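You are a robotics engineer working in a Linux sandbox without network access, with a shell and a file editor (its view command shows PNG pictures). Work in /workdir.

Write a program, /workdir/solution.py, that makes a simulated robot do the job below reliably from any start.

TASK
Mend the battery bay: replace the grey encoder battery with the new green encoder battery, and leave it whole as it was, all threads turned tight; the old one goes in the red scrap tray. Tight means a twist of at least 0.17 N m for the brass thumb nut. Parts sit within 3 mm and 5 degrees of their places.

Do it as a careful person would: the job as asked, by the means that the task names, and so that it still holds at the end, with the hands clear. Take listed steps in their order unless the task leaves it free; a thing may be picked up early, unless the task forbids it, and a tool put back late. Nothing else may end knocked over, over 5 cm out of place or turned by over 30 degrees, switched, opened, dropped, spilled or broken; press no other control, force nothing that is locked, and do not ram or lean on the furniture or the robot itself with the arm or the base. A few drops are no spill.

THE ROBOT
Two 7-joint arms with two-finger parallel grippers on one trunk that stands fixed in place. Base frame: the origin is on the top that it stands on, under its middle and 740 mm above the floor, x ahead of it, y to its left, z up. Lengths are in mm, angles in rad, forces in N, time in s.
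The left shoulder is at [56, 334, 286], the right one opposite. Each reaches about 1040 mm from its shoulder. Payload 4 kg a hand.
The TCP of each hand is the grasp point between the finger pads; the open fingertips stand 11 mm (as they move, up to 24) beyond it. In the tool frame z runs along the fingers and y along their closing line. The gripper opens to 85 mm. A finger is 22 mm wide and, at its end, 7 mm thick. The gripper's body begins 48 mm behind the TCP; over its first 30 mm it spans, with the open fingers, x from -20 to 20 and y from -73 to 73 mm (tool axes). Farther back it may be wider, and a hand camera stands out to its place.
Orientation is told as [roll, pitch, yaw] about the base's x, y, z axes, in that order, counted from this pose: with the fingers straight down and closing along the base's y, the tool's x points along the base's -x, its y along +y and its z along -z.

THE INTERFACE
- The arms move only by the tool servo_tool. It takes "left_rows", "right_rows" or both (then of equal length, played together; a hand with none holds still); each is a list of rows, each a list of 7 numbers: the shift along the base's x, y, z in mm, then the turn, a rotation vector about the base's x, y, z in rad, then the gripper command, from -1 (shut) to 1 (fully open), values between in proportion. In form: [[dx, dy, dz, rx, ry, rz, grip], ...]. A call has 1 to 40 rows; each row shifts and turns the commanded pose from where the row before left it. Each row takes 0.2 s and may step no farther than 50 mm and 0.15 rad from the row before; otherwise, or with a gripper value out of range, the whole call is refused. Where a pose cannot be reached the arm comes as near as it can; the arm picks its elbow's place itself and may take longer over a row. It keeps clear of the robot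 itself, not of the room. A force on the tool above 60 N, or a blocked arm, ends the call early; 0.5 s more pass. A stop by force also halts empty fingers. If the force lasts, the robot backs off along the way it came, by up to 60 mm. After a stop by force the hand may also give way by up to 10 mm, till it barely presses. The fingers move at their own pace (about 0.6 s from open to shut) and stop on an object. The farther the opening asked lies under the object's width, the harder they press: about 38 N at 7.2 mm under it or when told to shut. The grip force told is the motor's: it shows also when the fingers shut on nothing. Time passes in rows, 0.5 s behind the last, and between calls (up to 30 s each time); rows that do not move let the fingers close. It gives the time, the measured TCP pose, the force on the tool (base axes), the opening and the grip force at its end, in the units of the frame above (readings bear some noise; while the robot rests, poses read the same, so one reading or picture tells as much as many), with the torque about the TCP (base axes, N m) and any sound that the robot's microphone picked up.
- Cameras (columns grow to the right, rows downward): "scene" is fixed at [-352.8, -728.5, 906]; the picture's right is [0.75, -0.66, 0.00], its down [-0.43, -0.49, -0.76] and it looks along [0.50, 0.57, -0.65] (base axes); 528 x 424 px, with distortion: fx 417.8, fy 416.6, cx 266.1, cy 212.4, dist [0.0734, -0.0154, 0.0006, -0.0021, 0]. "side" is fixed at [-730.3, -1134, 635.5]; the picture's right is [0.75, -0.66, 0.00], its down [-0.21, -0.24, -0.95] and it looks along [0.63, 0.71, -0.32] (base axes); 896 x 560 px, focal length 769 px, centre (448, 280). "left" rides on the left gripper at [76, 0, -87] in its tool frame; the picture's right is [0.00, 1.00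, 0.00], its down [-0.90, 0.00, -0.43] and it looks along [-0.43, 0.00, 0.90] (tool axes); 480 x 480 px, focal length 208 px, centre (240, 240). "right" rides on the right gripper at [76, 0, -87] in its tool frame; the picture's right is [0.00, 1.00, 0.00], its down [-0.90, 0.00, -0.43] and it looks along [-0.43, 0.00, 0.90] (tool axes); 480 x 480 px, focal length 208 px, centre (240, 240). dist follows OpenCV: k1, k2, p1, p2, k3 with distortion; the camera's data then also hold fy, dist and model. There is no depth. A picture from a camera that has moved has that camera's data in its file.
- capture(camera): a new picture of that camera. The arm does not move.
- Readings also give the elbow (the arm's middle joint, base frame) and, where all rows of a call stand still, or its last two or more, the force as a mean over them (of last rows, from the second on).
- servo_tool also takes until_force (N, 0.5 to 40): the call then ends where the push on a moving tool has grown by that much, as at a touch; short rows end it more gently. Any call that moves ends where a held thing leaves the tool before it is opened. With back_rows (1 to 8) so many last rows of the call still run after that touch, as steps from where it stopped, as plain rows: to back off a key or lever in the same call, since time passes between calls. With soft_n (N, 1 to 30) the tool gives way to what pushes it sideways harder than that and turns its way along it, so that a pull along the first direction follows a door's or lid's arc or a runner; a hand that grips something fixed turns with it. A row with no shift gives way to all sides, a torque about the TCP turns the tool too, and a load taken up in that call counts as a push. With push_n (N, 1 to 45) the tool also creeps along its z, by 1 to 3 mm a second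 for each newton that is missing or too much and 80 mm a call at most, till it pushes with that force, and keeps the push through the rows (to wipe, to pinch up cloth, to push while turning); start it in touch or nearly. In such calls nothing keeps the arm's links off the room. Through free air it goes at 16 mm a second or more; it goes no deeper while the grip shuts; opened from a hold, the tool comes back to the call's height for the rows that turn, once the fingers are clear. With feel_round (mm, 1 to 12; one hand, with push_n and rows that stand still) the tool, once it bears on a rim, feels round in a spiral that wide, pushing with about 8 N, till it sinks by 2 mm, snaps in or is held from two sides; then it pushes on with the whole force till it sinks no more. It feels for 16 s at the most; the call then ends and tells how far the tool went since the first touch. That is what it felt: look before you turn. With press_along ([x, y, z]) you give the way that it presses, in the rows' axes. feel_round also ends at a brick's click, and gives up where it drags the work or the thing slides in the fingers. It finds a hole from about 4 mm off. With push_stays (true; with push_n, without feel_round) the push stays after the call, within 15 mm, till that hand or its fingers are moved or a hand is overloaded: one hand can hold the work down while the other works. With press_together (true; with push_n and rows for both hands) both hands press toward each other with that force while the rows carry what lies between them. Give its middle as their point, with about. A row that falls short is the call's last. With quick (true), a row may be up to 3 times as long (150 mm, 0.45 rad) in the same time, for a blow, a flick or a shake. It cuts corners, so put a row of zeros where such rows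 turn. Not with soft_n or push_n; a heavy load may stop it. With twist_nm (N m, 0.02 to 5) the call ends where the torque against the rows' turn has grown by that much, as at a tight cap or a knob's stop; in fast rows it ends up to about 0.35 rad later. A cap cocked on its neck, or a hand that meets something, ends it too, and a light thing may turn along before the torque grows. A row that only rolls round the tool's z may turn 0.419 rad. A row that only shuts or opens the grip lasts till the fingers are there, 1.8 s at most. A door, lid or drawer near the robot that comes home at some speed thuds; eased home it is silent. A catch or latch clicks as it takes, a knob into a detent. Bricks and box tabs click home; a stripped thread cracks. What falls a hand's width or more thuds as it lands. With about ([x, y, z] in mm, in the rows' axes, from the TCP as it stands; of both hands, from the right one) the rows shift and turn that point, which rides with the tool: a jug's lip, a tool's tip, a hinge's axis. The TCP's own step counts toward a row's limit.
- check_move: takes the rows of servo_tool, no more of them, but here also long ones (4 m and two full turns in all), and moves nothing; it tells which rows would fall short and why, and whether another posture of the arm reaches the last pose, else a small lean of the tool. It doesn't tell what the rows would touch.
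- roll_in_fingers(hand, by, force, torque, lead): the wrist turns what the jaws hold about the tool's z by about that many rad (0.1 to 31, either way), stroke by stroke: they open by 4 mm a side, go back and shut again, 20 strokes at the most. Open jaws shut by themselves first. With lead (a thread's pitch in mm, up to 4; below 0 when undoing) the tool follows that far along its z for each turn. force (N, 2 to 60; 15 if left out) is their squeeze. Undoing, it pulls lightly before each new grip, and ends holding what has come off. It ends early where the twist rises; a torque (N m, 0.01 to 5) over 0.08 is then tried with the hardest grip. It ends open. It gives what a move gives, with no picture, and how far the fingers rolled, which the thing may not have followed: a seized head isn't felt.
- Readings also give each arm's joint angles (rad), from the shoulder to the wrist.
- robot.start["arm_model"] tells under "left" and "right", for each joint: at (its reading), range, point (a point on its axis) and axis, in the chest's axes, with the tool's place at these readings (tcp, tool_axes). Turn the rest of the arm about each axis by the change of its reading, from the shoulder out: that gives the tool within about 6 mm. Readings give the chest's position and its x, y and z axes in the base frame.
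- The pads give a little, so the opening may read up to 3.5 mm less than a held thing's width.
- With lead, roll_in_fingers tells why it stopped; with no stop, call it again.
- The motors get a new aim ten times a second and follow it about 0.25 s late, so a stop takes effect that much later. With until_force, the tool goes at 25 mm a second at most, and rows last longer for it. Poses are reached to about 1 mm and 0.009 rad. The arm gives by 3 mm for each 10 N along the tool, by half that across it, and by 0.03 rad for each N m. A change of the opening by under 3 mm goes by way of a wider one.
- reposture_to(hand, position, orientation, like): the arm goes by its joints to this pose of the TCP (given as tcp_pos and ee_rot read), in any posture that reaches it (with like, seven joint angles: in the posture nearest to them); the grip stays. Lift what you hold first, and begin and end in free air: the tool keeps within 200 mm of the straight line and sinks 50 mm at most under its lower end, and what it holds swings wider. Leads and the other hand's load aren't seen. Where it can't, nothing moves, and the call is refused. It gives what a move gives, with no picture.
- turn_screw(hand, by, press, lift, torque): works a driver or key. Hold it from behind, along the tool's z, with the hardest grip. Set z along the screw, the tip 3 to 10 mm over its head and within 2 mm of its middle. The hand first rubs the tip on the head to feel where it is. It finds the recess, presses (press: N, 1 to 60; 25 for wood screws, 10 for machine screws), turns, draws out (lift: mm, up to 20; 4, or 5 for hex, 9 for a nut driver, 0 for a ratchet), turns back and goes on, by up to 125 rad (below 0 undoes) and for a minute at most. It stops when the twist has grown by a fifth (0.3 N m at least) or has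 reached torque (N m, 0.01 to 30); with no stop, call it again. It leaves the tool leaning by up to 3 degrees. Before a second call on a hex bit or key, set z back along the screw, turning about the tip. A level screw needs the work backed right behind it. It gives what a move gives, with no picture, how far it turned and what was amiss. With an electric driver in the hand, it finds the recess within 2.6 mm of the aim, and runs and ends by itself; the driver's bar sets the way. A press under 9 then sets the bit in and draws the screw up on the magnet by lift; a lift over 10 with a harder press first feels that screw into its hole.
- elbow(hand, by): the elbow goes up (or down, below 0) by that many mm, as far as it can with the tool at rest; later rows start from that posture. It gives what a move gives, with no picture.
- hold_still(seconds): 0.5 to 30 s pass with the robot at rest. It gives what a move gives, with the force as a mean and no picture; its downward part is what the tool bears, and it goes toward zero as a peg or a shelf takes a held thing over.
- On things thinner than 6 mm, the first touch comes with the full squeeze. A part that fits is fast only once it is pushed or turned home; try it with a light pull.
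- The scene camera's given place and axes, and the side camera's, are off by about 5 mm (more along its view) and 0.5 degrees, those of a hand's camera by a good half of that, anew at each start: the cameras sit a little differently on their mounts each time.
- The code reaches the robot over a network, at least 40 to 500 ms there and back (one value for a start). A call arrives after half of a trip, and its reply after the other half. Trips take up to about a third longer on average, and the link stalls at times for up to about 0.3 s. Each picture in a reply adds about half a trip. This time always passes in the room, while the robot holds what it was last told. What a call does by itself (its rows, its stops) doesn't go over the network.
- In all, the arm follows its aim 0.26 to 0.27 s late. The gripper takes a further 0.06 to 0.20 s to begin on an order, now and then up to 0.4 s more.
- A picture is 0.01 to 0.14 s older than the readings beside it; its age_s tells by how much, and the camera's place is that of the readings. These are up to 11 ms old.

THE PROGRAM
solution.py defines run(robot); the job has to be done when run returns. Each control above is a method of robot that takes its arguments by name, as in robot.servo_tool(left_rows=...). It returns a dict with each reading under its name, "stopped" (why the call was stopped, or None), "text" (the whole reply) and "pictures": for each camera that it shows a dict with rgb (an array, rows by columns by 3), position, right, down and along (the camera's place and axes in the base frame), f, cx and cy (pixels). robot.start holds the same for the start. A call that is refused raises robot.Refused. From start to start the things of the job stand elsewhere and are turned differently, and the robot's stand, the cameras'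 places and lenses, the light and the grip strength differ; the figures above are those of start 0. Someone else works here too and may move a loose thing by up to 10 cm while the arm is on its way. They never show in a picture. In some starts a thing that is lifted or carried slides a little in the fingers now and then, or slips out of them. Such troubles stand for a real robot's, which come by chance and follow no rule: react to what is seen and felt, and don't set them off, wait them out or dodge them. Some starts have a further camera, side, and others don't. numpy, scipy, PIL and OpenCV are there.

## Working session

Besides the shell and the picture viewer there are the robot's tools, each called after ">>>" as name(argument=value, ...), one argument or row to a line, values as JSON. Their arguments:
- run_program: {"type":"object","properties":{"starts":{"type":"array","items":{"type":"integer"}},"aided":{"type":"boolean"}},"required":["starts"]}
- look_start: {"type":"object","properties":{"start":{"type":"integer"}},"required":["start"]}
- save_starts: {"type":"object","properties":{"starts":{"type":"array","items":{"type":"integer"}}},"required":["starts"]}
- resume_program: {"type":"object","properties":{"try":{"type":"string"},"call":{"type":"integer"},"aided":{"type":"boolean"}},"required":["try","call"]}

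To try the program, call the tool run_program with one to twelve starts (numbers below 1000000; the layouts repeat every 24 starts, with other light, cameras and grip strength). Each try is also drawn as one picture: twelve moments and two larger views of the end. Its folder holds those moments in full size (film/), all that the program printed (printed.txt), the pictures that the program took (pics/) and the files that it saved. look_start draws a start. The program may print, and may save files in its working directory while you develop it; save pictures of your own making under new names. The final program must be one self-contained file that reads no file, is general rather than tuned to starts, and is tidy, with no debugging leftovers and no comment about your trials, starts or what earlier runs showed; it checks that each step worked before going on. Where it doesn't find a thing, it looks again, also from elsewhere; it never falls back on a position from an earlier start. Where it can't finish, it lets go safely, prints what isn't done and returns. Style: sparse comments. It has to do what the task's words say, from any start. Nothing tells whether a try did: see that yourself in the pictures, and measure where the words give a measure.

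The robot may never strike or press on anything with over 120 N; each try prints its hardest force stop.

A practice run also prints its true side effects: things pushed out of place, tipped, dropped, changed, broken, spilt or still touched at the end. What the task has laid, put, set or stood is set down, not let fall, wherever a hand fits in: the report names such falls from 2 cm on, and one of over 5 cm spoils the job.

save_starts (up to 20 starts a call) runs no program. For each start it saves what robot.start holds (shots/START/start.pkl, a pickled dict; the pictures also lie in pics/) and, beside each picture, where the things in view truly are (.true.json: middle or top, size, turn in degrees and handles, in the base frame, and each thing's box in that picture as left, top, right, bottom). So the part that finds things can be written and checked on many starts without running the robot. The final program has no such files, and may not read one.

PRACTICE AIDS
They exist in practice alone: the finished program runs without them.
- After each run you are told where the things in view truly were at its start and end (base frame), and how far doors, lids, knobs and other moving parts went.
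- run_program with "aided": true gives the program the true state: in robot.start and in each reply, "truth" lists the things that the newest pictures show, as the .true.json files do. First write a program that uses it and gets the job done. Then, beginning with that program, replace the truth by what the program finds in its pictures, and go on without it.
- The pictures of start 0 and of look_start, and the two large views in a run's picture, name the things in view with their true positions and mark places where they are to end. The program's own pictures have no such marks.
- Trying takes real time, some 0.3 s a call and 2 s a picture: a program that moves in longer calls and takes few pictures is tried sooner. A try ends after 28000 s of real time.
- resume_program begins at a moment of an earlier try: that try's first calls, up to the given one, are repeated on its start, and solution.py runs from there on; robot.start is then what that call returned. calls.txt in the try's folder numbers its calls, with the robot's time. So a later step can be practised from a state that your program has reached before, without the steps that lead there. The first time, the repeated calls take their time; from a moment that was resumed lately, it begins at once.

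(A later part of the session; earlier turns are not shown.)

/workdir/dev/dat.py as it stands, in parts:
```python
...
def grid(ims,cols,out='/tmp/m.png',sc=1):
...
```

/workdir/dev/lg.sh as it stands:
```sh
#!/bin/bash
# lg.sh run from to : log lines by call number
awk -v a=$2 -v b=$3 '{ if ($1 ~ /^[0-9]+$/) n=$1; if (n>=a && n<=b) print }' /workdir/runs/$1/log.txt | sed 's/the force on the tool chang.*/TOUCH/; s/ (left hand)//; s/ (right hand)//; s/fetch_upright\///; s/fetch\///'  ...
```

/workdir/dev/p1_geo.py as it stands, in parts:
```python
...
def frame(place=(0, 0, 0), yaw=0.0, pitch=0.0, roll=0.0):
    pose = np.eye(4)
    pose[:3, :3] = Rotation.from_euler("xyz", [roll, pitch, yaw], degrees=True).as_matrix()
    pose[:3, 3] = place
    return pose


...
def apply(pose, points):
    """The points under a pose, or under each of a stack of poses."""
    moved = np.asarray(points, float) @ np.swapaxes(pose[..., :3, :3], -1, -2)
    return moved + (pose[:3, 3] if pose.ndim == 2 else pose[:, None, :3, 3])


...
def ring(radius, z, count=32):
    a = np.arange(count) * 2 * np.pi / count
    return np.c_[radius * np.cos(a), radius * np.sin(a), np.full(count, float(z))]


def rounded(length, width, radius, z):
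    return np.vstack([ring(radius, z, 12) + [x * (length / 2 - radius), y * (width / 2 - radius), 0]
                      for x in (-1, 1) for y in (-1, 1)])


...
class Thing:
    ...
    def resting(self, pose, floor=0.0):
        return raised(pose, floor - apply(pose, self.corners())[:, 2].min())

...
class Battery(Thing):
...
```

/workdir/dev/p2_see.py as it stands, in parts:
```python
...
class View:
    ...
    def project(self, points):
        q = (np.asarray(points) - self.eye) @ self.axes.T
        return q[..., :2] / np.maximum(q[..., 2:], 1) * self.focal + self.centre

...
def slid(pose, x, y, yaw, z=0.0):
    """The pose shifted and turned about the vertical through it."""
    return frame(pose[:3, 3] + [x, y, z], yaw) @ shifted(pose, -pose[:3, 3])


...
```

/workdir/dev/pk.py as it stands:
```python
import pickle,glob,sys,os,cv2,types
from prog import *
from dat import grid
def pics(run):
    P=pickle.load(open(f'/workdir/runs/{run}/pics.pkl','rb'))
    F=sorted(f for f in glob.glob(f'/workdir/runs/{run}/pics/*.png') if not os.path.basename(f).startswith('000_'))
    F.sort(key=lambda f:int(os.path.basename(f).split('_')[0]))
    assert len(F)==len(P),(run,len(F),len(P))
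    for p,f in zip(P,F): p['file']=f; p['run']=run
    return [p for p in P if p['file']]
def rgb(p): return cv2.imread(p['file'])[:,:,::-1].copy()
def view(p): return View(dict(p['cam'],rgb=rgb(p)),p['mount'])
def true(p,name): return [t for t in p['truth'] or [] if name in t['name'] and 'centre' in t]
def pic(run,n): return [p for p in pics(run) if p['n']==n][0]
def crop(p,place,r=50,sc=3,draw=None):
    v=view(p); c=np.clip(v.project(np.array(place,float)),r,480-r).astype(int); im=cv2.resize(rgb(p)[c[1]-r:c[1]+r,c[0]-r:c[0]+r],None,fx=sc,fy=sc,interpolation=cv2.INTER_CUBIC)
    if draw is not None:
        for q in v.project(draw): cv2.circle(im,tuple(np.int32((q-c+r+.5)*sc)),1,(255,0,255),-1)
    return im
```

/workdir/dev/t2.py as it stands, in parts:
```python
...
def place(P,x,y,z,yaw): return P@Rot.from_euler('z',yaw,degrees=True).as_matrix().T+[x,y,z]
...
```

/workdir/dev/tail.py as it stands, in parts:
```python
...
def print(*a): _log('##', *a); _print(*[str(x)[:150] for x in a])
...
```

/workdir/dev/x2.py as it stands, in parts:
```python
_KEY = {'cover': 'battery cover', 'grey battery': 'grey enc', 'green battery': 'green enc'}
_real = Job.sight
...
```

```bash
cd /workdir/runs; for r in 014_start3 014_start14 014_start9 014_start13; do echo == $r; grep -n -B1 '##\|FAIL' $r/log.txt | grep -v '^--' | cut -c1-190 | head -24; done
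```

```text
== 014_start3
312-300 t635 L step/fetch/take/lift/move p 132.8,-206.2,143.3 r 0.3,-0.1,-146.0 q 0.0,-0.0,1.0,-2.0 F 0.6,-0.6,1.7 T 0.03,0.05,-0.01 w 42.0 STOP row 6 (left hand): the held thing left the to
313:## Setback: the grey battery slipped out of the fingers
387-374 t770 L step/fetch/take/grip p 147.5,-151.5,30.1 r -0.3,0.0,30.2 q 0.0,-0.0,0.7,1.2 F 0.8,0.3,-0.5 T -0.02,-0.02,-0.01 w 36.9 
388:## Setback: the fingers did not get the right thumb nut
390-376 step/fetch/take/confirm/look PIC cov[198,-300,10]y-90.0t0 gre[78,-121,13]y-112.0t0 bra[106,-272,8]y82.0t0 bra[142,-155,12]y-150.0t90 gre[131,-207,13]y-30.0t0 red[11,173,4]y-103.0tNon
391:## Setback: the right thumb nut is not where it was
405-390 t792 L step/fetch/take/grip p 141.7,-154.2,31.4 r -0.2,0.1,60.2 q -0.0,0.0,0.7,0.7 F -0.5,0.5,0.2 T 0.00,0.01,-0.03 w 36.9 
406:## Setback: the fingers did not get the right thumb nut
416-400 t806 L step/fetch/take/grip p 143.3,-151.8,30.6 r 0.1,0.2,60.0 q -0.0,0.0,0.7,0.7 F 0.7,-0.3,0.3 T 0.03,-0.01,-0.03 w 36.9 
417:## Setback: the fingers did not get the right thumb nut
430-413 t824 L step/fetch/take/grip p 142.8,-152.4,30.1 r -0.1,-0.1,29.9 q -0.0,0.0,0.7,1.2 F -0.1,0.3,-0.4 T 0.01,0.01,0.00 w 36.9 
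431:## Setback: the fingers did not get the right thumb nut
433-415 step/fetch/take/confirm/look PIC cov[198,-300,10]y-90.0t0 gre[78,-121,13]y-112.0t0 bra[106,-272,8]y82.0t0 bra[135,-157,12]y-151.0t90 gre[131,-207,13]y-30.0t0 red[11,173,4]y-103.0tNon
434:## Setback: the right thumb nut is not where it was
445-426 t843 L step/fetch/take/grip p 134.7,-157.0,31.4 r -0.2,-0.1,59.8 q -0.0,0.0,0.7,0.7 F -0.2,1.2,-0.5 T -0.03,0.00,-0.01 w 36.6 
446:## Setback: the fingers did not get the right thumb nut
457-437 t858 L step/fetch/take/grip p 135.5,-156.4,31.0 r -0.3,-0.2,60.0 q -0.0,0.0,0.7,0.6 F -0.6,0.3,-0.2 T -0.02,0.00,0.02 w 36.7 
458:## Setback: the fingers did not get the right thumb nut
460-439 t862 L draw_back/move p 135.3,-155.8,151.7 r -0.3,-0.1,60.0 q -0.0,0.0,1.0,0.7 F 0.4,0.8,0.4 T 0.01,0.01,-0.01 w 36.7 
461:FAIL too many setbacks
469-447 t882 L step/fetch/take/descend/move p 111.0,-263.0,46.1 r 0.0,-15.0,-128.0 q -0.1,-0.2,0.6,-2.1 F -0.4,-0.8,-0.1 T 0.04,0.01,0.04 w 36.7  left hand out of reach, approached as far as
470:## Setback: the left hand fell short of its goal
479-456 t895 L step/fetch/take/descend/move p 112.4,-263.6,44.2 r -0.1,-15.2,-128.1 q -0.1,-0.2,0.6,-2.1 F 1.6,1.0,-0.4 T -0.01,0.00,-0.01 w 36.7  left hand out of reach, approached as far a
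480:## Setback: the left hand fell short of its goal
== 014_start14
320-308 t635 L step/_drop/move p 140.4,-130.1,155.3 r -2.5,38.8,57.0 q -0.9,-0.6,0.2,1.6 F 4.1,2.4,-2.3 T -0.24,0.40,-0.17 w 25.0 STOP row 6 (left hand): the arm was blocked (upper arm on so
321:## Setback: the left hand met something
325-312 t640 L step/_drop/move p 142.0,-128.9,152.9 r -1.5,38.1,58.3 q -0.9,-0.5,0.2,1.5 F 2.3,1.5,-0.1 T -0.16,0.27,-0.09 w 25.0 STOP row 6 (left hand): the arm was blocked (upper arm on so
326:## Setback: the left hand met something
327-313 t642 L step/_drop/carry/travel/move p 140.0,-130.9,156.9 r -3.0,38.5,56.6 q -0.9,-0.5,0.2,1.5 F -0.9,0.0,0.2 T -0.01,-0.05,0.03 w 25.0 STOP row 1 (left hand): the arm was blocked (up
328:## Setback: the left hand met something
478-463 t889 L step/_drop/_photo/draw_back/move p 51.7,-132.3,152.3 r -0.1,0.0,10.8 q -0.0,0.0,0.9,1.4 F -0.6,0.2,-0.1 T 0.02,0.00,-0.02 w 65.3  hardest press of base, trunk or arm so far: 1
479:## The battery bay is mended.
== 014_start9
307-295 t636 L step/_drop/carry/travel/swing p -18.7,-133.6,151.9 r 0.2,-0.1,172.1 q -0.0,0.0,0.9,-1.6 F -0.1,0.6,0.4 T -0.03,0.04,-0.05 w 42.4 stopped (left hand): the held thing left the t
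308:## Setback: the grey battery slipped out of the fingers
323-310 t662 L step/fetch/take/grip p -31.4,-135.8,47.9 r 0.0,0.0,142.3 q -0.0,0.0,0.7,-1.1 F 1.5,0.4,-0.7 T 0.00,0.02,0.00 w 65.1 
324:## Setback: the fingers did not get the grey battery
332-318 t675 L step/fetch/take/grip p -31.1,-136.0,47.5 r 0.6,0.3,141.8 q -0.0,0.0,0.7,-1.1 F -0.1,0.5,0.1 T 0.00,-0.01,-0.05 w 65.3 
333:## Setback: the fingers did not get the grey battery
341-326 t688 L step/fetch/take/grip p -30.5,-135.6,48.1 r -0.2,0.3,142.3 q -0.0,0.0,0.7,-1.1 F 0.1,-0.3,-0.1 T 0.00,-0.02,-0.05 w 65.3 
342:## Setback: the fingers did not get the grey battery
350-334 t701 L step/fetch/take/grip p -31.6,-136.5,47.8 r -0.1,0.1,142.0 q -0.0,0.0,0.7,-1.1 F 0.2,0.8,-0.5 T -0.04,0.02,-0.02 w 65.3 
351:## Setback: the fingers did not get the grey battery
360-343 t714 L step/fetch/take/grip p -30.7,-135.9,47.5 r -0.1,0.1,142.0 q -0.0,0.0,0.7,-1.1 F -0.6,0.3,0.9 T 0.02,0.00,0.00 w 65.2 
361:## Setback: the fingers did not get the grey battery
371-353 t729 L step/fetch/take/grip p -31.1,-135.7,47.4 r 0.3,-0.1,141.6 q -0.0,0.0,0.7,-1.1 F -1.5,1.0,0.1 T -0.02,0.01,-0.01 w 65.0 
372:## Setback: the fingers did not get the grey battery
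383-364 t745 L step/fetch/take/grip p -31.0,-136.4,47.9 r -0.1,0.2,142.2 q -0.0,0.0,0.7,-1.1 F 0.1,0.1,0.0 T 0.02,0.01,0.01 w 65.5 
384:## Setback: the fingers did not get the grey battery
385-365 t748 L draw_back/move p -30.8,-136.6,153.5 r 0.0,0.2,142.2 q -0.0,0.0,1.0,-1.1 F -1.7,0.5,0.2 T 0.02,0.02,0.01 w 65.5 
386:FAIL too many setbacks
405-384 step/_drop/_photo/locate/look PIC cov[147,-199,10]y-91.0t0 gre[-6,-143,13]y-152.0t180 bra[32,-330,12]y55.0t90 bra[207,-66,12]y85.0t90 gre[-76,-130,26]y-19.0t90 red[74,189,4]y-65.0tNo
406:## The battery bay is mended.
== 014_start13
302-290 t579 L step/fetch/take/lift/move p 175.0,-215.5,152.6 r -0.1,0.0,104.9 q 0.0,-0.0,1.1,-0.0 F -0.5,-0.7,-0.3 T 0.01,0.02,0.00 w 42.0 
303:## Setback: the green battery slipped out of the fingers
329-316 step/_drop/_photo/locate/look PIC cov[45,-198,10]y150.0t0 gre[222,-282,15]y24.0t90 bra[116,-115,12]y119.0t90 bra[244,-200,8]y-51.0t180 gre[170,-114,13]y-88.0t0 red[71,188,4]y-70.0tNo
330:## The battery bay is mended.
```

```bash
cd /workdir/dev; ./lg.sh 014_start3 440 458 330; echo; ./lg.sh 014_start14 303 316 330; grep -h 'hardest' ../runs/014_*/log.txt | cut -c100-330 | sort | uniq -c | sort -rn | head -3
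```

```text
440 t874 L step/take/travel/swing p 134.9,-155.8,151.7 r 0.2,0.1,-128.3 q 0.0,-0.0,1.0,-2.3 F 1.2,0.1,0.8 T -0.02,0.03,-0.01 w 36.7 
441 t875 L step/take/travel/move p 130.7,-242.0,150.9 r -0.4,-15.0,-127.8 q -0.1,-0.2,0.9,-2.1 F -0.6,0.2,-0.1 T 0.02,-0.02,0.01 w 36.7 
442 step/take/confirm/look PIC cov[198,-300,10]y-90.0t0 gre[78,-121,13]y-112.0t0 bra[106,-272,8]y82.0t0 bra[136,-156,12]y-120.0t90 gre[131,-207,13]y-30.0t0 red[11,173,4]y-103.0tNone
443 t878 L step/take/move p 116.9,-259.5,68.1 r 0.1,-15.0,-128.0 q -0.1,-0.2,0.7,-2.1 F 0.3,0.8,-0.6 T 0.03,-0.01,-0.02 w 36.7 
444 step/take/confirm/look PIC cov[198,-300,10]y-90.0t0 gre[78,-121,13]y-112.0t0 bra[106,-272,8]y82.0t0 bra[136,-156,12]y-120.0t90 gre[131,-207,13]y-30.0t0 red[11,173,4]y-103.0tNone scr[11,173,13]y-103.0t0
445 t879 L step/take/descend/move p 113.7,-262.2,49.9 r 0.0,-14.9,-128.0 q -0.1,-0.2,0.6,-2.1 F 0.1,-0.2,-0.1 T 0.01,-0.01,0.02 w 36.7 
446 t881 L step/take/descend/touch p 111.0,-263.0,46.0 r 0.0,-15.0,-128.0 q -0.1,-0.2,0.6,-2.1 F 0.2,1.1,-0.8 T 0.02,-0.02,-0.03 w 36.7  left hand out of reach, approached as far as the arm can: row 4 (row 4: the arm would meet the robot's body; short by 3.0 mm and 0.0 rad)
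447 t882 L step/take/descend/move p 111.0,-263.0,46.1 r 0.0,-15.0,-128.0 q -0.1,-0.2,0.6,-2.1 F -0.4,-0.8,-0.1 T 0.04,0.01,0.04 w 36.7  left hand out of reach, approached as far as the arm can: row 1 (row 1: the arm would meet the robot's body; short by 18.0 mm and 0.0 rad)
## Setback: the left hand fell short of its goal
448 t884 L draw_back/move p 129.4,-240.6,152.5 r 0.1,-15.0,-128.0 q -0.1,-0.2,0.8,-2.2 F -0.3,0.7,-0.3 T -0.03,0.02,0.01 w 36.7 
449 t888 L step/take/travel/move p 129.9,-240.7,152.4 r 0.2,-1.5,-127.9 q 0.0,-0.0,1.1,-2.3 F 0.5,0.0,0.9 T -0.01,-0.02,0.02 w 36.7 
450 t889 L step/take/travel/move p 129.4,-240.3,151.8 r -0.2,-15.0,-128.0 q -0.1,-0.2,0.8,-2.1 F 0.3,0.2,0.2 T -0.03,0.02,0.02 w 36.7 
451 step/take/confirm/look PIC cov[198,-300,10]y-90.0t0 gre[78,-121,13]y-112.0t0 bra[106,-272,8]y82.0t0 bra[136,-156,12]y-120.0t90 gre[131,-207,13]y-30.0t0 red[11,173,4]y-103.0tNone
452 t891 L step/take/move p 115.1,-260.5,67.7 r 0.0,-14.8,-128.1 q -0.1,-0.2,0.7,-2.1 F 0.2,-1.0,0.2 T 0.00,-0.01,0.01 w 36.7 
453 step/take/confirm/look PIC cov[198,-300,10]y-90.0t0 gre[78,-121,13]y-112.0t0 bra[106,-272,8]y82.0t0 bra[136,-156,12]y-120.0t90 gre[131,-207,13]y-30.0t0 red[11,173,4]y-103.0tNone scr[11,173,13]y-103.0t0
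454 t893 L step/take/descend/move p 113.2,-261.5,50.9 r -0.1,-15.3,-128.1 q -0.1,-0.2,0.6,-2.1 F -0.8,0.7,0.2 T -0.01,-0.07,0.02 w 36.7 
455 t894 L step/take/descend/touch p 112.2,-263.6,44.0 r -0.1,-15.2,-128.1 q -0.1,-0.2,0.6,-2.1 F 0.2,-0.2,-0.2 T 0.04,0.00,0.01 w 36.7  left hand out of reach, approached as far as the arm can: row 4 (row 4: the arm would meet the robot's body; short by 3.0 mm and 0.0 rad)
456 t895 L step/take/descend/move p 112.4,-263.6,44.2 r -0.1,-15.2,-128.1 q -0.1,-0.2,0.6,-2.1 F 1.6,1.0,-0.4 T -0.01,0.00,-0.01 w 36.7  left hand out of reach, approached as far as the arm can: row 1 (row 1: the arm would meet the robot's body; short by 16.0 mm and 0.0 rad)
## Setback: the left hand fell short of its goal
457 t898 L draw_back/move p 130.5,-242.6,152.4 r 0.0,-15.3,-128.0 q -0.1,-0.2,0.8,-2.1 F -0.2,0.4,0.3 T 0.03,0.02,-0.01 w 36.7 
458 t902 L step/take/travel/move p 129.8,-241.7,152.7 r 0.0,-1.9,-128.1 q 0.0,-0.0,1.1,-2.3 F -0.4,-0.3,0.1 T 0.04,0.04,0.02 w 36.7 

303 t627 L step/take/grip p 142.3,-108.7,27.1 r -0.3,-0.3,99.7 q -0.1,0.1,0.6,-0.1 F 0.2,0.2,0.8 T -0.01,0.02,-0.03 w 25.0 
304 t629 L step/take/lift/move p 139.7,-110.1,152.1 r -0.3,-0.2,99.7 q -0.1,0.1,0.9,-0.1 F 0.2,-0.2,-1.1 T 0.00,0.03,0.00 w 25.0 
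305 t632 L step/_drop/carry/travel/swing p 140.0,-110.3,152.5 r -0.2,-0.1,60.1 q -0.0,0.0,0.9,0.7 F -0.6,0.3,-0.9 T 0.04,0.03,-0.01 w 25.0 
306 t633 L step/_drop/carry/travel/move p 146.2,-126.6,151.2 r 0.5,0.2,60.1 q -0.0,0.0,0.9,0.7 F -0.3,-0.4,-0.6 T -0.03,0.02,0.02 w 25.0 
307 step/_drop/look PIC cov[120,-202,10]y-61.0t0 gre[3,-142,13]y12.0t0 bra[51,-218,12]y-110.0t90 bra[146,-127,132]y-119.0t1 gre[151,163,13]y0.0t0 red[26,143,4]y-78.0tNone scr[26,143,13]y-78.0t0
308 t635 L step/_drop/move p 140.4,-130.1,155.3 r -2.5,38.8,57.0 q -0.9,-0.6,0.2,1.6 F 4.1,2.4,-2.3 T -0.24,0.40,-0.17 w 25.0 STOP row 6: the arm was blocked (upper arm on something outside); the co the left upper arm leant on something, up to 136 N hardest press of base, trunk or arm so far: 120 N stops so far: 1
## Setback: the left hand met something
309 t638 L step/_drop/carry/travel/move p 139.7,-130.1,156.1 r -0.1,0.4,58.2 q -0.1,0.0,0.9,0.7 F -0.8,0.1,-0.7 T 0.03,0.03,0.01 w 25.0  the left upper arm leant on something, up to 58 N hardest press of base, trunk or arm so far: 120 N stops so far: 1
310 t638 L step/_drop/carry/travel/move p 146.0,-127.6,151.4 r 0.1,-0.3,60.0 q -0.1,0.0,0.9,0.7 F 0.5,0.5,0.5 T 0.00,-0.02,-0.02 w 25.0  hardest press of base, trunk or arm so far: 120 N stops so far: 1
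311 step/_drop/look PIC cov[120,-202,10]y-61.0t0 gre[3,-142,13]y12.0t0 bra[51,-218,12]y-110.0t90 bra[146,-128,132]y-119.0t0 gre[151,163,13]y0.0t0 red[26,143,4]y-78.0tNone scr[26,143,13]y-78.0t0
312 t640 L step/_drop/move p 142.0,-128.9,152.9 r -1.5,38.1,58.3 q -0.9,-0.5,0.2,1.5 F 2.3,1.5,-0.1 T -0.16,0.27,-0.09 w 25.0 STOP row 6: the arm was blocked (upper arm on something outside); the co the left upper arm leant on something, up to 96 N hardest press of base, trunk or arm so far: 120 N stops so far: 2
## Setback: the left hand met something
313 t642 L step/_drop/carry/travel/move p 140.0,-130.9,156.9 r -3.0,38.5,56.6 q -0.9,-0.5,0.2,1.5 F -0.9,0.0,0.2 T -0.01,-0.05,0.03 w 25.0 STOP row 1: the arm was blocked (upper arm on something outside); the co the left upper arm leant on something, up to 62 N hardest press of base, trunk or arm so far: 120 N stops so far: 3
## Setback: the left hand met something
314 t644 L step/_drop/carry/travel/move p 140.4,-130.5,156.5 r 0.2,-0.1,58.5 q -0.1,0.1,1.0,0.7 F 0.2,0.5,-0.6 T 0.00,-0.02,-0.02 w 25.0  the left upper arm leant on something, up to 7 N hardest press of base, trunk or arm so far: 120 N stops so far: 3
315 t645 L step/_drop/carry/travel/move p 146.0,-128.5,151.3 r 0.2,0.0,60.0 q -0.1,0.1,0.9,0.6 F 0.5,0.0,-1.1 T -0.01,-0.04,0.00 w 25.0  hardest press of base, trunk or arm so far: 120 N stops so far: 3
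316 step/_drop/look PIC cov[120,-202,10]y-61.0t0 gre[3,-142,13]y12.0t0 bra[51,-218,12]y-110.0t90 bra[146,-129,132]y-119.0t0 gre[151,163,13]y0.0t0 red[26,143,4]y-78.0tNone scr[26,143,13]y-78.0t0
      1 T 0.04,0.00,-0.02 w 65.0  hardest press of base, trunk or arm so far: 120 N stops so far: 3
      1 T -0.08,0.07,-0.02 w 23.2  hardest press of base, trunk or arm so far: 120 N stops so far: 3
      1 F 0.1,-0.4,0.2 T -0.01,0.02,0.02 w 37.4  hardest press of base, trunk or arm so far: 120 N stops so far: 3
```

```bash
cd /workdir/dev
cat dat.py | head -30; cat > s1.py <<'E'
from pk import *
ims=[];seen=[]
for run in ['014_start3','014_start13','014_start9','014_start14','013_start3']:
    for p in pics(run):
        for nm in ('grey enc','green enc'):
            for t in true(p,nm):
                c=np.array(t['centre'])
                if c[2]>100 or c[2]<0 or p['bay'] is None: continue
                if t['tilt']<5 and (nm=='green enc' or c[2]>50): continue
                v=view(p); q=v.project(c)
                if not (30<q[0]<450 and 30<q[1]<450): continue
                key=(run,nm,tuple((c/10).round()))
                k=seen.count(key); seen.append(key)
                if norm(v.eye-c)<300 and sum(1 for i in ims if i[0]==key)<2:
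                    im=crop(p,c,45,2); cv2.putText(im,f"{run[9:]}:{p['n']} t{t['tilt']}",(2,12),0,.45,(255,0,0)); ims.append((key,im))
print(len(ims),len(seen)); grid([i[1] for i in ims],8)
E
python3 s1.py
```

```text
import pickle,glob,numpy as np,cv2
S=[1,2,4,5,7,12,15,17,18,21]
def load(s): return {d['tag']:d for d in pickle.load(open(f'/workdir/runs/011_start{s}/data.pkl','rb'))}
def grid(ims,cols,out='/tmp/m.png',sc=1):
    ims=[cv2.resize(a,None,fx=sc,fy=sc,interpolation=cv2.INTER_AREA if sc<1 else cv2.INTER_CUBIC) if sc!=1 else a for a in ims]
    h=max(a.shape[0] for a in ims); w=max(a.shape[1] for a in ims)
    M=np.zeros((-(-len(ims)//cols)*h,cols*w,3),np.uint8)
    for i,a in enumerate(ims):
        if a.ndim==2: a=np.dstack([a]*3)
        M[i//cols*h:i//cols*h+a.shape[0],i%cols*w:i%cols*w+a.shape[1]]=a
    cv2.imwrite(out,M[:,:,::-1])
31 191
```

View /tmp/m.png

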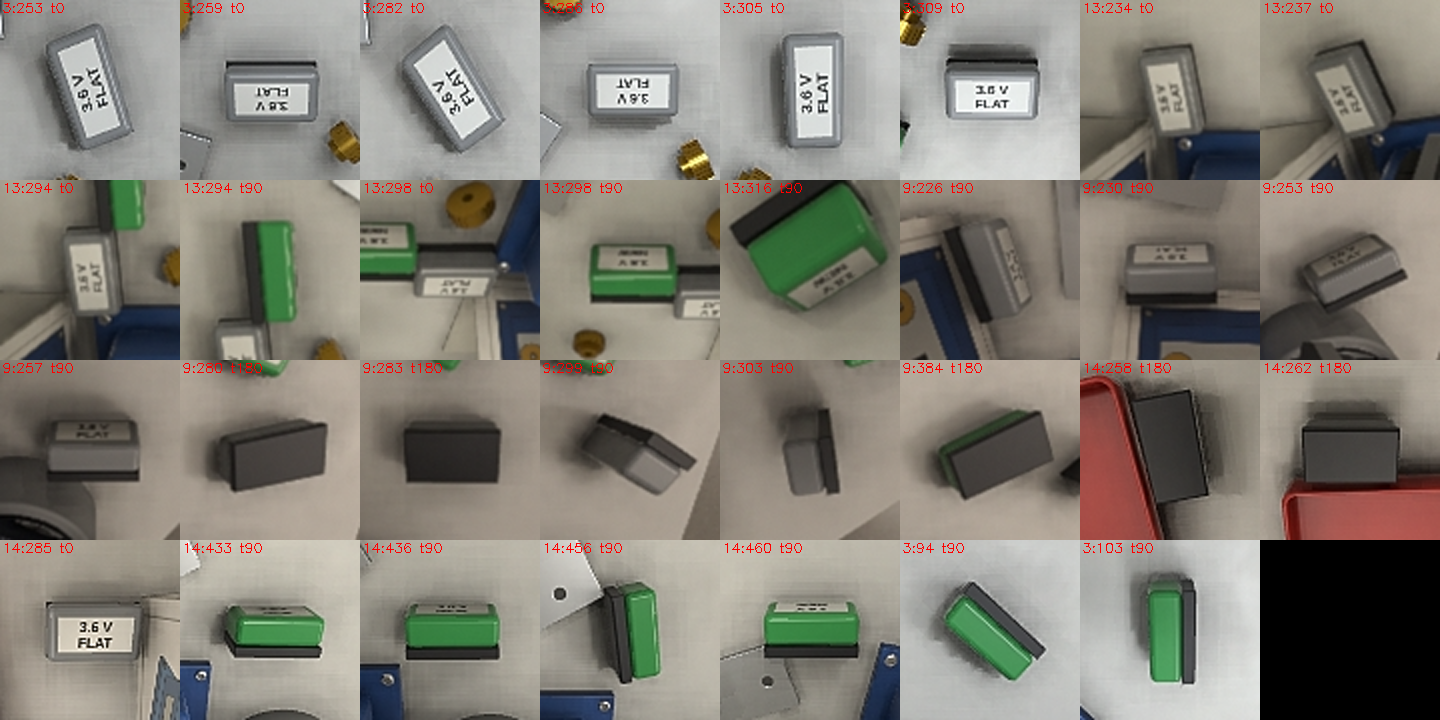

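```bash
cd /workdir/dev; grep -n 'fit_battery\|fit_cover' ../runs/012_start4/log.txt | grep -i 'insert\|leave\|fit_battery p' | sed 's/the force on the tool chang[^h]*/TOUCH /' | cut -c1-260; cat > s2.py <<'E'
from pk import *
P=pics('012_start4'); print([(p['n'],p['where']) for p in P if 'insert' in p['where'] or 'leave' in p['where'] or 'scrap' in p['where']])
grid([rgb(p) for p in P if 'insert' in p['where'] or 'leave' in p['where'] or p['where']=='scrap/look'][:6],3)
E
python3 s2.py; for s in 0 1 5 9 21; do grep 'take/grip' ../runs/013_start$s/log.txt | cut -c1-100 | sed -n 2p;  done; grep -h ' q ' ../runs/013*/log.txt ../runs/012*/log.txt | awk '{for(i=1;i<NF;i++) if($i=="q"){split($(i+1),a,","); v=a[1]<0?-a[1]:a[1]; if(v>=0.5) print v,$4}}' | sort | uniq -c | sort -k2 -n | tail -20
```

```text
328:293 t613 L fit_battery/insert/carry/travel/swing p 87.7,-132.4,153.4 r 0.0,-0.2,179.7 q 0.0,-0.0,0.9,-1.5 F -0.2,0.1,-0.6 T -0.03,-0.02,-0.01 w 51.9 
329:294 t614 L fit_battery/insert/carry/travel/move p 115.3,1.7,150.5 r 0.3,0.1,-179.8 q 0.0,0.0,0.7,-1.4 F 0.5,1.8,-0.8 T -0.03,0.03,-0.03 w 51.9 
330:295 fit_battery/insert/look PIC cov[147,176,10]y-90.0t0 gre[115,2,128]y-90.0t0 bra[35,-191,8]y90.0t0 bra[130,-209,8]y93.0t0 gre[37,198,17]y-76.0t0 red[37,196,4]y-75.0tNone scr[37,196,13]y-75.0t0
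331:296 t617 L fit_battery/insert/move p 114.3,0.0,97.9 r 0.0,0.2,-179.9 q 0.0,0.0,0.6,-1.4 F 0.2,-0.4,-0.2 T 0.02,0.01,0.01 w 51.9 
332:297 t617 L fit_battery/insert/move p 114.5,0.2,96.3 r -0.4,-0.2,-179.8 q -0.0,-0.0,0.6,-1.4 F 0.2,0.0,-0.7 T 0.01,-0.02,0.00 w 51.9 
333:298 t618 L fit_battery/insert/move p 114.4,0.3,96.1 r 0.0,0.1,179.7 q 0.0,0.0,0.6,-1.4 F -0.5,-0.5,-0.5 T 0.00,-0.04,-0.01 w 51.9 
334:299 t619 L fit_battery/insert/move p 115.4,1.4,96.2 r -0.1,0.1,179.7 q 0.0,0.0,0.6,-1.4 F -0.9,0.5,-0.7 T -0.03,0.00,-0.01 w 51.9 
335:300 t620 L fit_battery/insert/move p 114.5,0.5,96.9 r 0.3,-0.2,-179.8 q -0.0,-0.0,0.6,-1.4 F -0.2,-0.1,0.0 T 0.01,-0.01,-0.02 w 51.9 
336:301 t623 L fit_battery/insert/touch p 115.5,-0.0,84.8 r -0.1,0.0,-179.9 q 0.0,0.0,0.5,-1.4 F 1.4,-2.5,-2.7 T 0.01,-0.04,-0.02 w 51.9 STOP row 10 (left hand): TOUCH h as was asked; the  heard: snap
337:302 t625 L fit_battery p 115.5,-0.0,84.8 r -0.1,0.0,-179.9 q 0.0,-0.0,0.5,-1.4 F 1.0,4.5,19.0 T 0.15,0.02,-0.02 w 51.9 
338:303 t626 L fit_battery/leave_seated/release/grip p 115.5,0.1,84.8 r -0.1,-0.1,-179.9 q 0.0,-0.0,0.5,-1.4 F -0.6,0.7,0.4 T -0.02,-0.01,-0.03 w 66.1 
339:304 t628 L fit_battery/leave_seated/move p 114.8,-0.3,144.1 r 0.0,0.0,-179.9 q -0.0,0.0,0.7,-1.4 F -0.3,0.2,1.1 T 0.02,0.00,0.00 w 66.1 
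340:305 t629 L fit_battery/leave_seated/move p 114.6,0.4,152.9 r 0.0,0.0,-179.9 q -0.0,0.0,0.8,-1.4 F -0.3,0.4,0.4 T 0.01,0.00,0.01 w 66.1 
341:306 fit_battery/leave_seated/look PIC cov[147,176,10]y-90.0t0 gre[115,0,63]y-90.0t0 bra[35,-191,8]y90.0t0 bra[130,-209,8]y93.0t0 gre[37,198,17]y-76.0t0 red[37,196,4]y-75.0tNone scr[37,196,13]y-75.0t0
365:328 t676 R fit_cover/insert/carry/travel/move p 116.3,-2.8,153.6 r 0.0,0.2,-89.6 q -0.2,0.1,0.8,0.1 F 0.3,0.3,-0.2 T 0.00,-0.01,0.00 w 14.0 
366:329 fit_cover/insert/look PIC cov[116,-1,132]y-90.0t0 gre[115,0,63]y-90.0t0 bra[35,-191,8]y90.0t0 bra[130,-209,8]y93.0t0 gre[37,198,17]y-76.0t0 red[37,196,4]y-75.0tNone scr[37,196,13]y-75.0t0
367:330 t677 R fit_cover/insert/move p 114.9,-0.7,128.3 r 0.0,0.0,-89.5 q -0.2,0.1,0.7,0.1 F 0.8,-0.2,-0.5 T 0.00,0.01,0.03 w 14.0 
368:331 t678 R fit_cover/insert/move p 114.8,-0.6,130.3 r 0.0,0.1,-89.5 q -0.2,0.1,0.7,0.1 F 0.4,0.9,-0.9 T 0.00,-0.02,0.01 w 14.0 
369:332 t679 R fit_cover/insert/move p 115.5,-1.6,129.8 r 0.0,0.0,-89.5 q -0.2,0.1,0.7,0.1 F -0.5,-0.7,-1.8 T 0.00,-0.02,0.00 w 14.0 
370:333 t680 R fit_cover/insert/move p 114.9,-0.8,130.5 r 0.0,0.1,-89.5 q -0.2,0.1,0.7,0.1 F 0.5,-0.3,-0.5 T 0.00,0.03,0.02 w 14.0 
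371:334 t681 R fit_cover/insert/move p 114.8,-1.0,128.8 r 0.0,-0.4,-89.9 q -0.2,0.1,0.7,0.1 F 0.5,-0.2,-1.6 T -0.03,-0.02,-0.01 w 14.0 
372:335 t684 R fit_cover/insert/touch p 115.5,-0.8,113.6 r 0.0,-0.2,-89.9 q -0.2,0.1,0.6,0.1 F 0.4,-0.6,0.3 T 0.05,0.01,-0.03 w 14.0 STOP row 13 (right hand): TOUCH h as was asked; the
373:336 t688 R fit_cover/insert p 114.3,-2.2,108.0 r 0.1,0.0,-89.9 q -0.2,0.1,0.6,0.1 F 0.6,-0.4,0.7 T 0.06,-0.01,-0.01 w 14.0 STOP row 3 (right hand): it sank and bears again, or is held from two sides; the com the right tool went since the first touch: [-0.8
374:337 t690 R fit_cover/leave_seated/release/grip p 114.3,-2.0,107.9 r 0.1,0.0,-89.9 q -0.2,0.1,0.6,0.1 F 0.2,0.1,-0.3 T 0.00,0.02,0.02 w 27.6 
375:338 t691 R fit_cover/leave_seated/move p 114.7,-1.6,151.7 r 0.1,0.1,-89.9 q -0.2,0.1,0.8,0.1 F 0.2,-0.8,0.5 T 0.03,-0.01,0.02 w 27.6 
376:339 fit_cover/leave_seated/look PIC cov[114,0,87]y-90.0t0 gre[115,0,63]y-90.0t0 bra[35,-191,8]y90.0t0 bra[130,-209,8]y93.0t0 gre[37,198,17]y-76.0t0 red[37,196,4]y-75.0tNone scr[37,196,13]y-75.0t0
[(268, 'scrap/set_down/look'), (273, 'scrap/look'), (295, 'fit_battery/insert/look'), (306, 'fit_battery/leave_seated/look'), (329, 'fit_cover/insert/look'), (339, 'fit_cover/leave_seated/look'), (362, 'fit_nut/start_nut/insert/look'), (493, 'fit_nut/start_nut/insert/look')]
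43 t99 L step/fetch/take/grip p 39.8,-228.4,36.3 r 0.1,-15.2,-67.8 q -0.0,0.3,0.4,2.4 F 0.3,0.2,0.4 
52 t113 L step/fetch/take/grip p 8.0,-239.2,35.5 r 0.2,15.2,85.1 q -0.0,-0.0,0.4,0.0 F -0.3,-0.3,0.2
45 t110 L step/fetch/take/grip p 51.6,-223.1,36.1 r -0.1,-15.0,-84.5 q -0.2,0.4,0.4,2.7 F -0.4,-0.2,
42 t101 L step/fetch/take/grip p -2.3,-201.5,34.4 r -0.1,-0.4,-24.7 q -0.1,0.1,0.8,1.8 F -0.4,0.2,0.
44 t93 L step/fetch/take/grip p 189.9,-48.0,35.2 r -0.1,-0.1,1.1 q -0.0,0.0,0.5,1.9 F -1.0,-0.3,0.9 
      1 0.5 fit_battery/fetch_upright/lay_aside/set_down/move
      1 0.5 survey/use/rest/walk/move
      5 0.5 fit_nut/start_nut
      5 0.5 fit_nut/stroke/grip
     76 0.5 remove_nut/stroke
     78 0.5 remove_nut/stroke/grip
    140 0.5 remove_nut/stroke/move
      1 0.6 fit_battery/fetch_upright/lay_aside/set_down/carry/travel/move
      1 0.6 fit_battery/fetch_upright/lay_aside/set_down/move
      1 0.6 fit_battery/fetch_upright/lay_aside/set_down/release/grip
      1 0.6 fit_battery/fetch_upright/lay_aside/set_down/touch
      1 0.6 fit_nut/start_nut
     14 0.6 remove_nut/stroke/grip
     16 0.6 remove_nut/stroke
     29 0.6 remove_nut/stroke/move
     37 0.6 fit_nut/stroke
     37 0.6 fit_nut/stroke/grip
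     29 0.7 fit_nut/stroke
     30 0.7 fit_nut/stroke/grip
```

View /tmp/m.png

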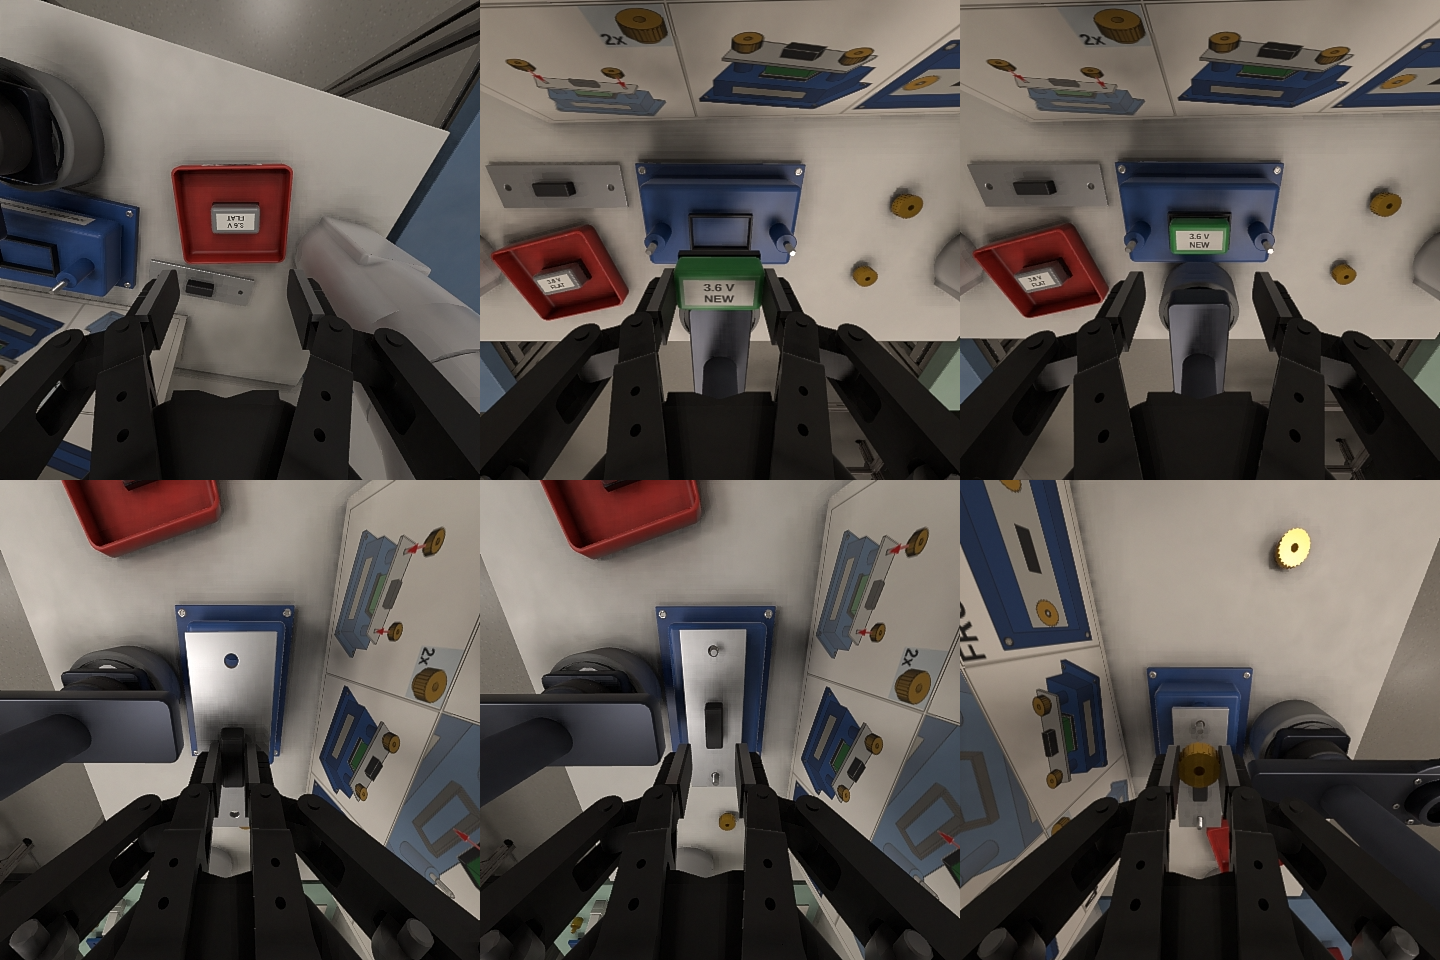

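```bash
cd /workdir/dev; cat > f1.py <<'E'
from pk import *
import time
def block(l,w,z0,z1): return np.array(list(itertools.product((-l/2,l/2),(-w/2,w/2),(z0,z1))))
SHELL=np.vstack([rounded(47,25,1,-5.5),rounded(52,30,3.5,-3),rounded(52,30,3.5,9.5),rounded(50,28,2.5,11.6),rounded(46,24,0.5,12.5)])
def parts(c): return [(block(52,30,-12.5,-5.5),(.27,.27,.27)),(SHELL,c),(block(40,19,12.5,12.6),(1,1,1))]
PARTS={'grey enc':parts((.55,.56,.6)),'green enc':parts((.25,.65,.3)),
 'thumb':[(np.vstack([ring(7,-8,16),ring(7,-5,16)]),(.6,.42,.1)),(np.vstack([ring(12.4,-5),ring(12.4,6.8),ring(11.3,8)]),(.7,.5,.12))],
 'battery cover':[(block(140,46,-12,-7),(.75,.76,.78)),(block(34,13,-7,7),(.2,.2,.2))]}
ATT=[frame(),frame(roll=90),frame(pitch=90),frame(roll=180)]
def relief(rgb,blur=1.0):
    level=cv2.GaussianBlur(np.log(rgb+0.15),(0,0),blur)
    g=cv2.merge([cv2.Sobel(level,cv2.CV_32F,*o) for o in ((1,0),(0,1))])
    return g/(np.sqrt(np.einsum('ijk,ijk->ij',g,g))[...,None]+0.5)
def plan(v,place,r):
    y,x=np.mgrid[-r:r+1,-r:r+1]
    return cv2.remap(v.rgb,v.project(np.dstack([x,y,0*x])+place).astype(np.float32),None,cv2.INTER_LINEAR,borderMode=cv2.BORDER_REPLICATE)
def drawing(v,P,pose,place,r,ground):
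    im=np.full((2*r+1,2*r+1,3),ground*200,np.uint8); h=apply(inv(pose),v.eye)[2]
    for pts,c in sorted(P,key=lambda p:-max(p[0][:,2].min()-h,h-p[0][:,2].max())):
        q=apply(pose,pts)-v.eye; q=q[:,:2]*(place[2]-v.eye[2])/q[:,2:]+v.eye[:2]-place[:2]+r
        cv2.fillConvexPoly(im,cv2.convexHull(np.int32(q*16)),[x*200 for x in c],cv2.LINE_8,4)
    return im.astype(np.float32)/200
def match(v,P,thing,place,span,atts=ATT,yaws=range(0,360,10),r=42):
    out=[]
    for a in atts:
        p0=thing.resting(frame(place)@a,place[2]); c=p0[:3,3]
        im=plan(v,c,r+span); g=np.median(im[::3,::3].reshape(-1,3),0); I=relief(im)
        best=None
        for yaw in yaws:
            p=slid(p0,0,0,yaw); T=relief(drawing(v,P,p,c,r,g),1.3); e=(T*T).sum()
            s=cv2.matchTemplate(I[...,:3].copy(),T[...,:3].copy(),cv2.TM_CCORR)+cv2.matchTemplate(I[...,3:].copy(),T[...,3:].copy(),cv2.TM_CCORR)
            _,m,_,at=cv2.minMaxLoc(s)
            k=(m/np.sqrt(e),m/e,slid(p,at[0]-span,at[1]-span,0))
            if best is None or k[0]>best[0]: best=k
        out.append(best)
    return out
def cases(names=('grey enc','green enc')):
  for run in ['014_start3','014_start13','014_start9','014_start14','013_start3','012_start4']:
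    seen=[]
    for p in pics(run):
        for nm in names:
            for t in true(p,nm):
                c=np.array(t['centre'],float)
                if c[2]>50 or c[2]<0 or p['bay'] is None: continue
                v=view(p); q=v.project(c)
                if not (30<q[0]<450 and 30<q[1]<265) or norm(v.eye-c)>320: continue
                key=(nm,tuple((c/10).round())); seen.append(key)
                if seen.count(key)<=2: yield p,v,nm,t,c
if __name__=='__main__':
    B=Battery('b',None)
    for p,v,nm,t,c in cases():
        t0=time.time(); o=match(v,PARTS[nm],B,np.r_[c[:2]+[7,-9],0],25)
        ta=0 if t['tilt']<45 else 3 if t['tilt']>135 else 1 if c[2]<22 else 2
        k=int(np.argmax([x[0] for x in o])); e=o[k][2][:3,3]-c
        print(p['run'][9:],p['n'],nm[:4],ta,k,'OK' if ta==k else 'XX',[round(x[0],1) for x in o],[round(x[1],2) for x in o],e[:2].round(1),f'{time.time()-t0:.1f}s')
E
python3 f1.py | sed 's/np.float32(//g; s/)//g'
```

```text
3 102 gree 0 0 OK [24.9, 12.6, 8.1, 14.0] [0.74, 0.44, 0.27, 0.49] [2. 0.] 0.9s
3 109 gree 0 0 OK [23.2, 11.4, 10.9, 10.9] [0.73, 0.41, 0.45, 0.41] [1. 0.] 0.8s
3 253 grey 0 0 OK [16.6, 14.5, 12.9, 8.8] [0.65, 0.59, 0.62, 0.35] [1. 1.] 0.9s
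3 259 grey 0 0 OK [21.5, 11.0, 9.8, 8.4] [0.81, 0.42, 0.44, 0.33] [1. 0.] 0.8s
3 282 grey 0 0 OK [16.5, 13.8, 12.5, 8.7] [0.64, 0.56, 0.59, 0.35] [0. 2.] 0.8s
3 286 grey 0 0 OK [16.5, 13.2, 10.8, 8.5] [0.64, 0.54, 0.52, 0.34] [0. 1.] 0.9s
3 305 grey 0 0 OK [17.7, 14.4, 12.2, 10.0] [0.67, 0.58, 0.59, 0.4] [1. 1.] 0.8s
3 309 grey 0 0 OK [24.2, 18.3, 11.5, 13.1] [0.84, 0.7, 0.48, 0.49] [1. 1.] 0.8s
13 100 gree 0 0 OK [24.3, 14.6, 10.5, 14.1] [0.74, 0.53, 0.43, 0.51] [-1.  1.] 0.8s
13 107 gree 0 0 OK [24.9, 13.6, 12.0, 15.6] [0.79, 0.51, 0.5, 0.6] [-2.  1.] 0.8s
13 234 grey 0 0 OK [17.5, 10.5, 12.0, 9.5] [0.63, 0.41, 0.51, 0.37] [0. 1.] 0.8s
13 237 grey 0 0 OK [19.0, 10.9, 10.1, 10.7] [0.66, 0.43, 0.41, 0.4] [0. 0.] 0.8s
13 294 grey 0 0 OK [17.7, 10.5, 11.4, 10.3] [0.72, 0.42, 0.5, 0.43] [0. 0.] 0.8s
13 294 gree 1 1 OK [9.8, 18.1, 13.2, 15.3] [0.31, 0.68, 0.56, 0.59] [-1.  1.] 0.8s
13 298 grey 0 0 OK [21.1, 10.2, 7.2, 6.7] [0.71, 0.33, 0.24, 0.25] [1. 1.] 0.8s
13 298 gree 1 1 OK [16.8, 21.7, 9.7, 18.0] [0.48, 0.63, 0.35, 0.61] [-1.  2.] 0.8s
13 316 gree 1 1 OK [9.9, 18.8, 9.4, 15.0] [0.3, 0.62, 0.32, 0.54] [-3.  2.] 0.8s
9 109 gree 0 0 OK [26.0, 14.3, 11.2, 14.1] [0.78, 0.51, 0.43, 0.49] [0. 2.] 0.9s
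9 110 gree 0 0 OK [25.8, 14.2, 11.2, 14.0] [0.78, 0.51, 0.43, 0.49] [0. 2.] 0.9s
9 226 grey 1 1 OK [9.4, 17.3, 12.2, 15.7] [0.34, 0.66, 0.55, 0.61] [-3. -2.] 0.9s
9 230 grey 1 1 OK [13.1, 17.4, 10.8, 14.3] [0.46, 0.63, 0.45, 0.55] [-2.  0.] 0.8s
9 253 grey 1 1 OK [16.9, 20.1, 11.1, 12.7] [0.56, 0.68, 0.39, 0.45] [1. 0.] 0.8s
9 257 grey 1 1 OK [16.1, 19.5, 11.0, 13.9] [0.55, 0.69, 0.45, 0.51] [ 1. -1.] 0.8s
9 280 grey 3 3 OK [15.1, 17.8, 14.2, 22.3] [0.49, 0.64, 0.54, 0.78] [2. 1.] 0.8s
9 283 grey 3 3 OK [14.1, 18.9, 12.6, 24.3] [0.49, 0.72, 0.52, 0.89] [ 1. -1.] 0.9s
9 299 grey 2 1 XX [15.0, 21.9, 21.8, 17.9] [0.51, 0.77, 0.81, 0.65] [-6.  5.] 0.8s
9 303 grey 2 2 OK [10.0, 19.5, 19.8, 17.8] [0.36, 0.74, 0.84, 0.67] [2. 0.] 0.9s
9 384 grey 2 2 OK [10.5, 14.2, 19.1, 18.3] [0.37, 0.53, 0.72, 0.68] [ 7. -1.] 0.8s
9 384 gree 3 3 OK [16.2, 17.5, 13.3, 20.3] [0.49, 0.62, 0.49, 0.7] [1. 1.] 0.8s
14 115 gree 0 0 OK [27.1, 11.6, 11.3, 13.8] [0.82, 0.42, 0.43, 0.49] [ 0. -1.] 0.7s
14 118 gree 0 0 OK [28.2, 12.3, 12.0, 12.9] [0.83, 0.42, 0.43, 0.45] [ 0. -1.] 0.8s
14 258 grey 3 3 OK [8.1, 12.2, 9.8, 13.0] [0.33, 0.52, 0.49, 0.53] [11.  4.] 0.8s
14 262 grey 3 0 XX [17.2, 14.8, 10.7, 13.4] [0.62, 0.59, 0.47, 0.52] [-4. -1.] 0.8s
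14 285 grey 0 0 OK [21.2, 12.5, 13.0, 11.3] [0.8, 0.51, 0.57, 0.44] [2. 1.] 0.8s
14 433 gree 1 1 OK [11.3, 18.1, 13.1, 15.4] [0.35, 0.64, 0.48, 0.55] [ 1. -2.] 0.8s
14 436 gree 1 1 OK [11.9, 18.1, 12.4, 17.5] [0.37, 0.66, 0.49, 0.66] [-1. -1.] 0.8s
14 456 gree 1 1 OK [11.9, 17.8, 14.5, 17.5] [0.37, 0.65, 0.59, 0.65] [ 1. -1.] 0.8s
14 460 gree 1 1 OK [9.8, 18.4, 10.3, 15.2] [0.31, 0.65, 0.4, 0.58] [-3.  0.] 0.8s
3 46 gree 0 0 OK [22.5, 9.6, 12.9, 10.4] [0.71, 0.36, 0.54, 0.4] [1. 0.] 0.8s
3 49 gree 0 0 OK [21.8, 9.3, 11.5, 10.7] [0.69, 0.35, 0.42, 0.41] [0. 0.] 0.8s
3 65 gree 0 0 OK [25.3, 10.9, 13.8, 15.6] [0.81, 0.4, 0.58, 0.59] [0. 0.] 0.8s
3 66 gree 0 0 OK [25.2, 10.6, 13.7, 15.3] [0.81, 0.39, 0.58, 0.58] [0. 0.] 0.8s
3 78 gree 0 0 OK [25.9, 9.3, 11.7, 15.7] [0.82, 0.35, 0.5, 0.61] [0. 0.] 0.8s
3 82 gree 0 0 OK [26.9, 9.4, 13.6, 15.6] [0.83, 0.34, 0.55, 0.58] [1. 0.] 0.7s
3 94 gree 1 1 OK [13.1, 18.4, 15.1, 18.4] [0.42, 0.69, 0.66, 0.71] [2. 2.] 0.7s
3 103 gree 1 1 OK [11.3, 19.4, 16.3, 16.9] [0.35, 0.7, 0.65, 0.63] [3. 1.] 0.8s
4 121 gree 0 0 OK [27.4, 14.2, 10.4, 13.3] [0.8, 0.49, 0.37, 0.45] [2. 0.] 0.8s
4 126 gree 0 0 OK [26.9, 14.0, 10.3, 13.1] [0.79, 0.48, 0.36, 0.45] [1. 1.] 0.7s
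4 273 grey 0 0 OK [24.4, 15.7, 8.4, 8.9] [0.83, 0.57, 0.34, 0.38] [2. 0.] 0.7s
4 317 grey 0 0 OK [24.0, 17.9, 14.4, 15.7] [0.86, 0.77, 0.58, 0.65] [-2. -2.] 0.7s
```

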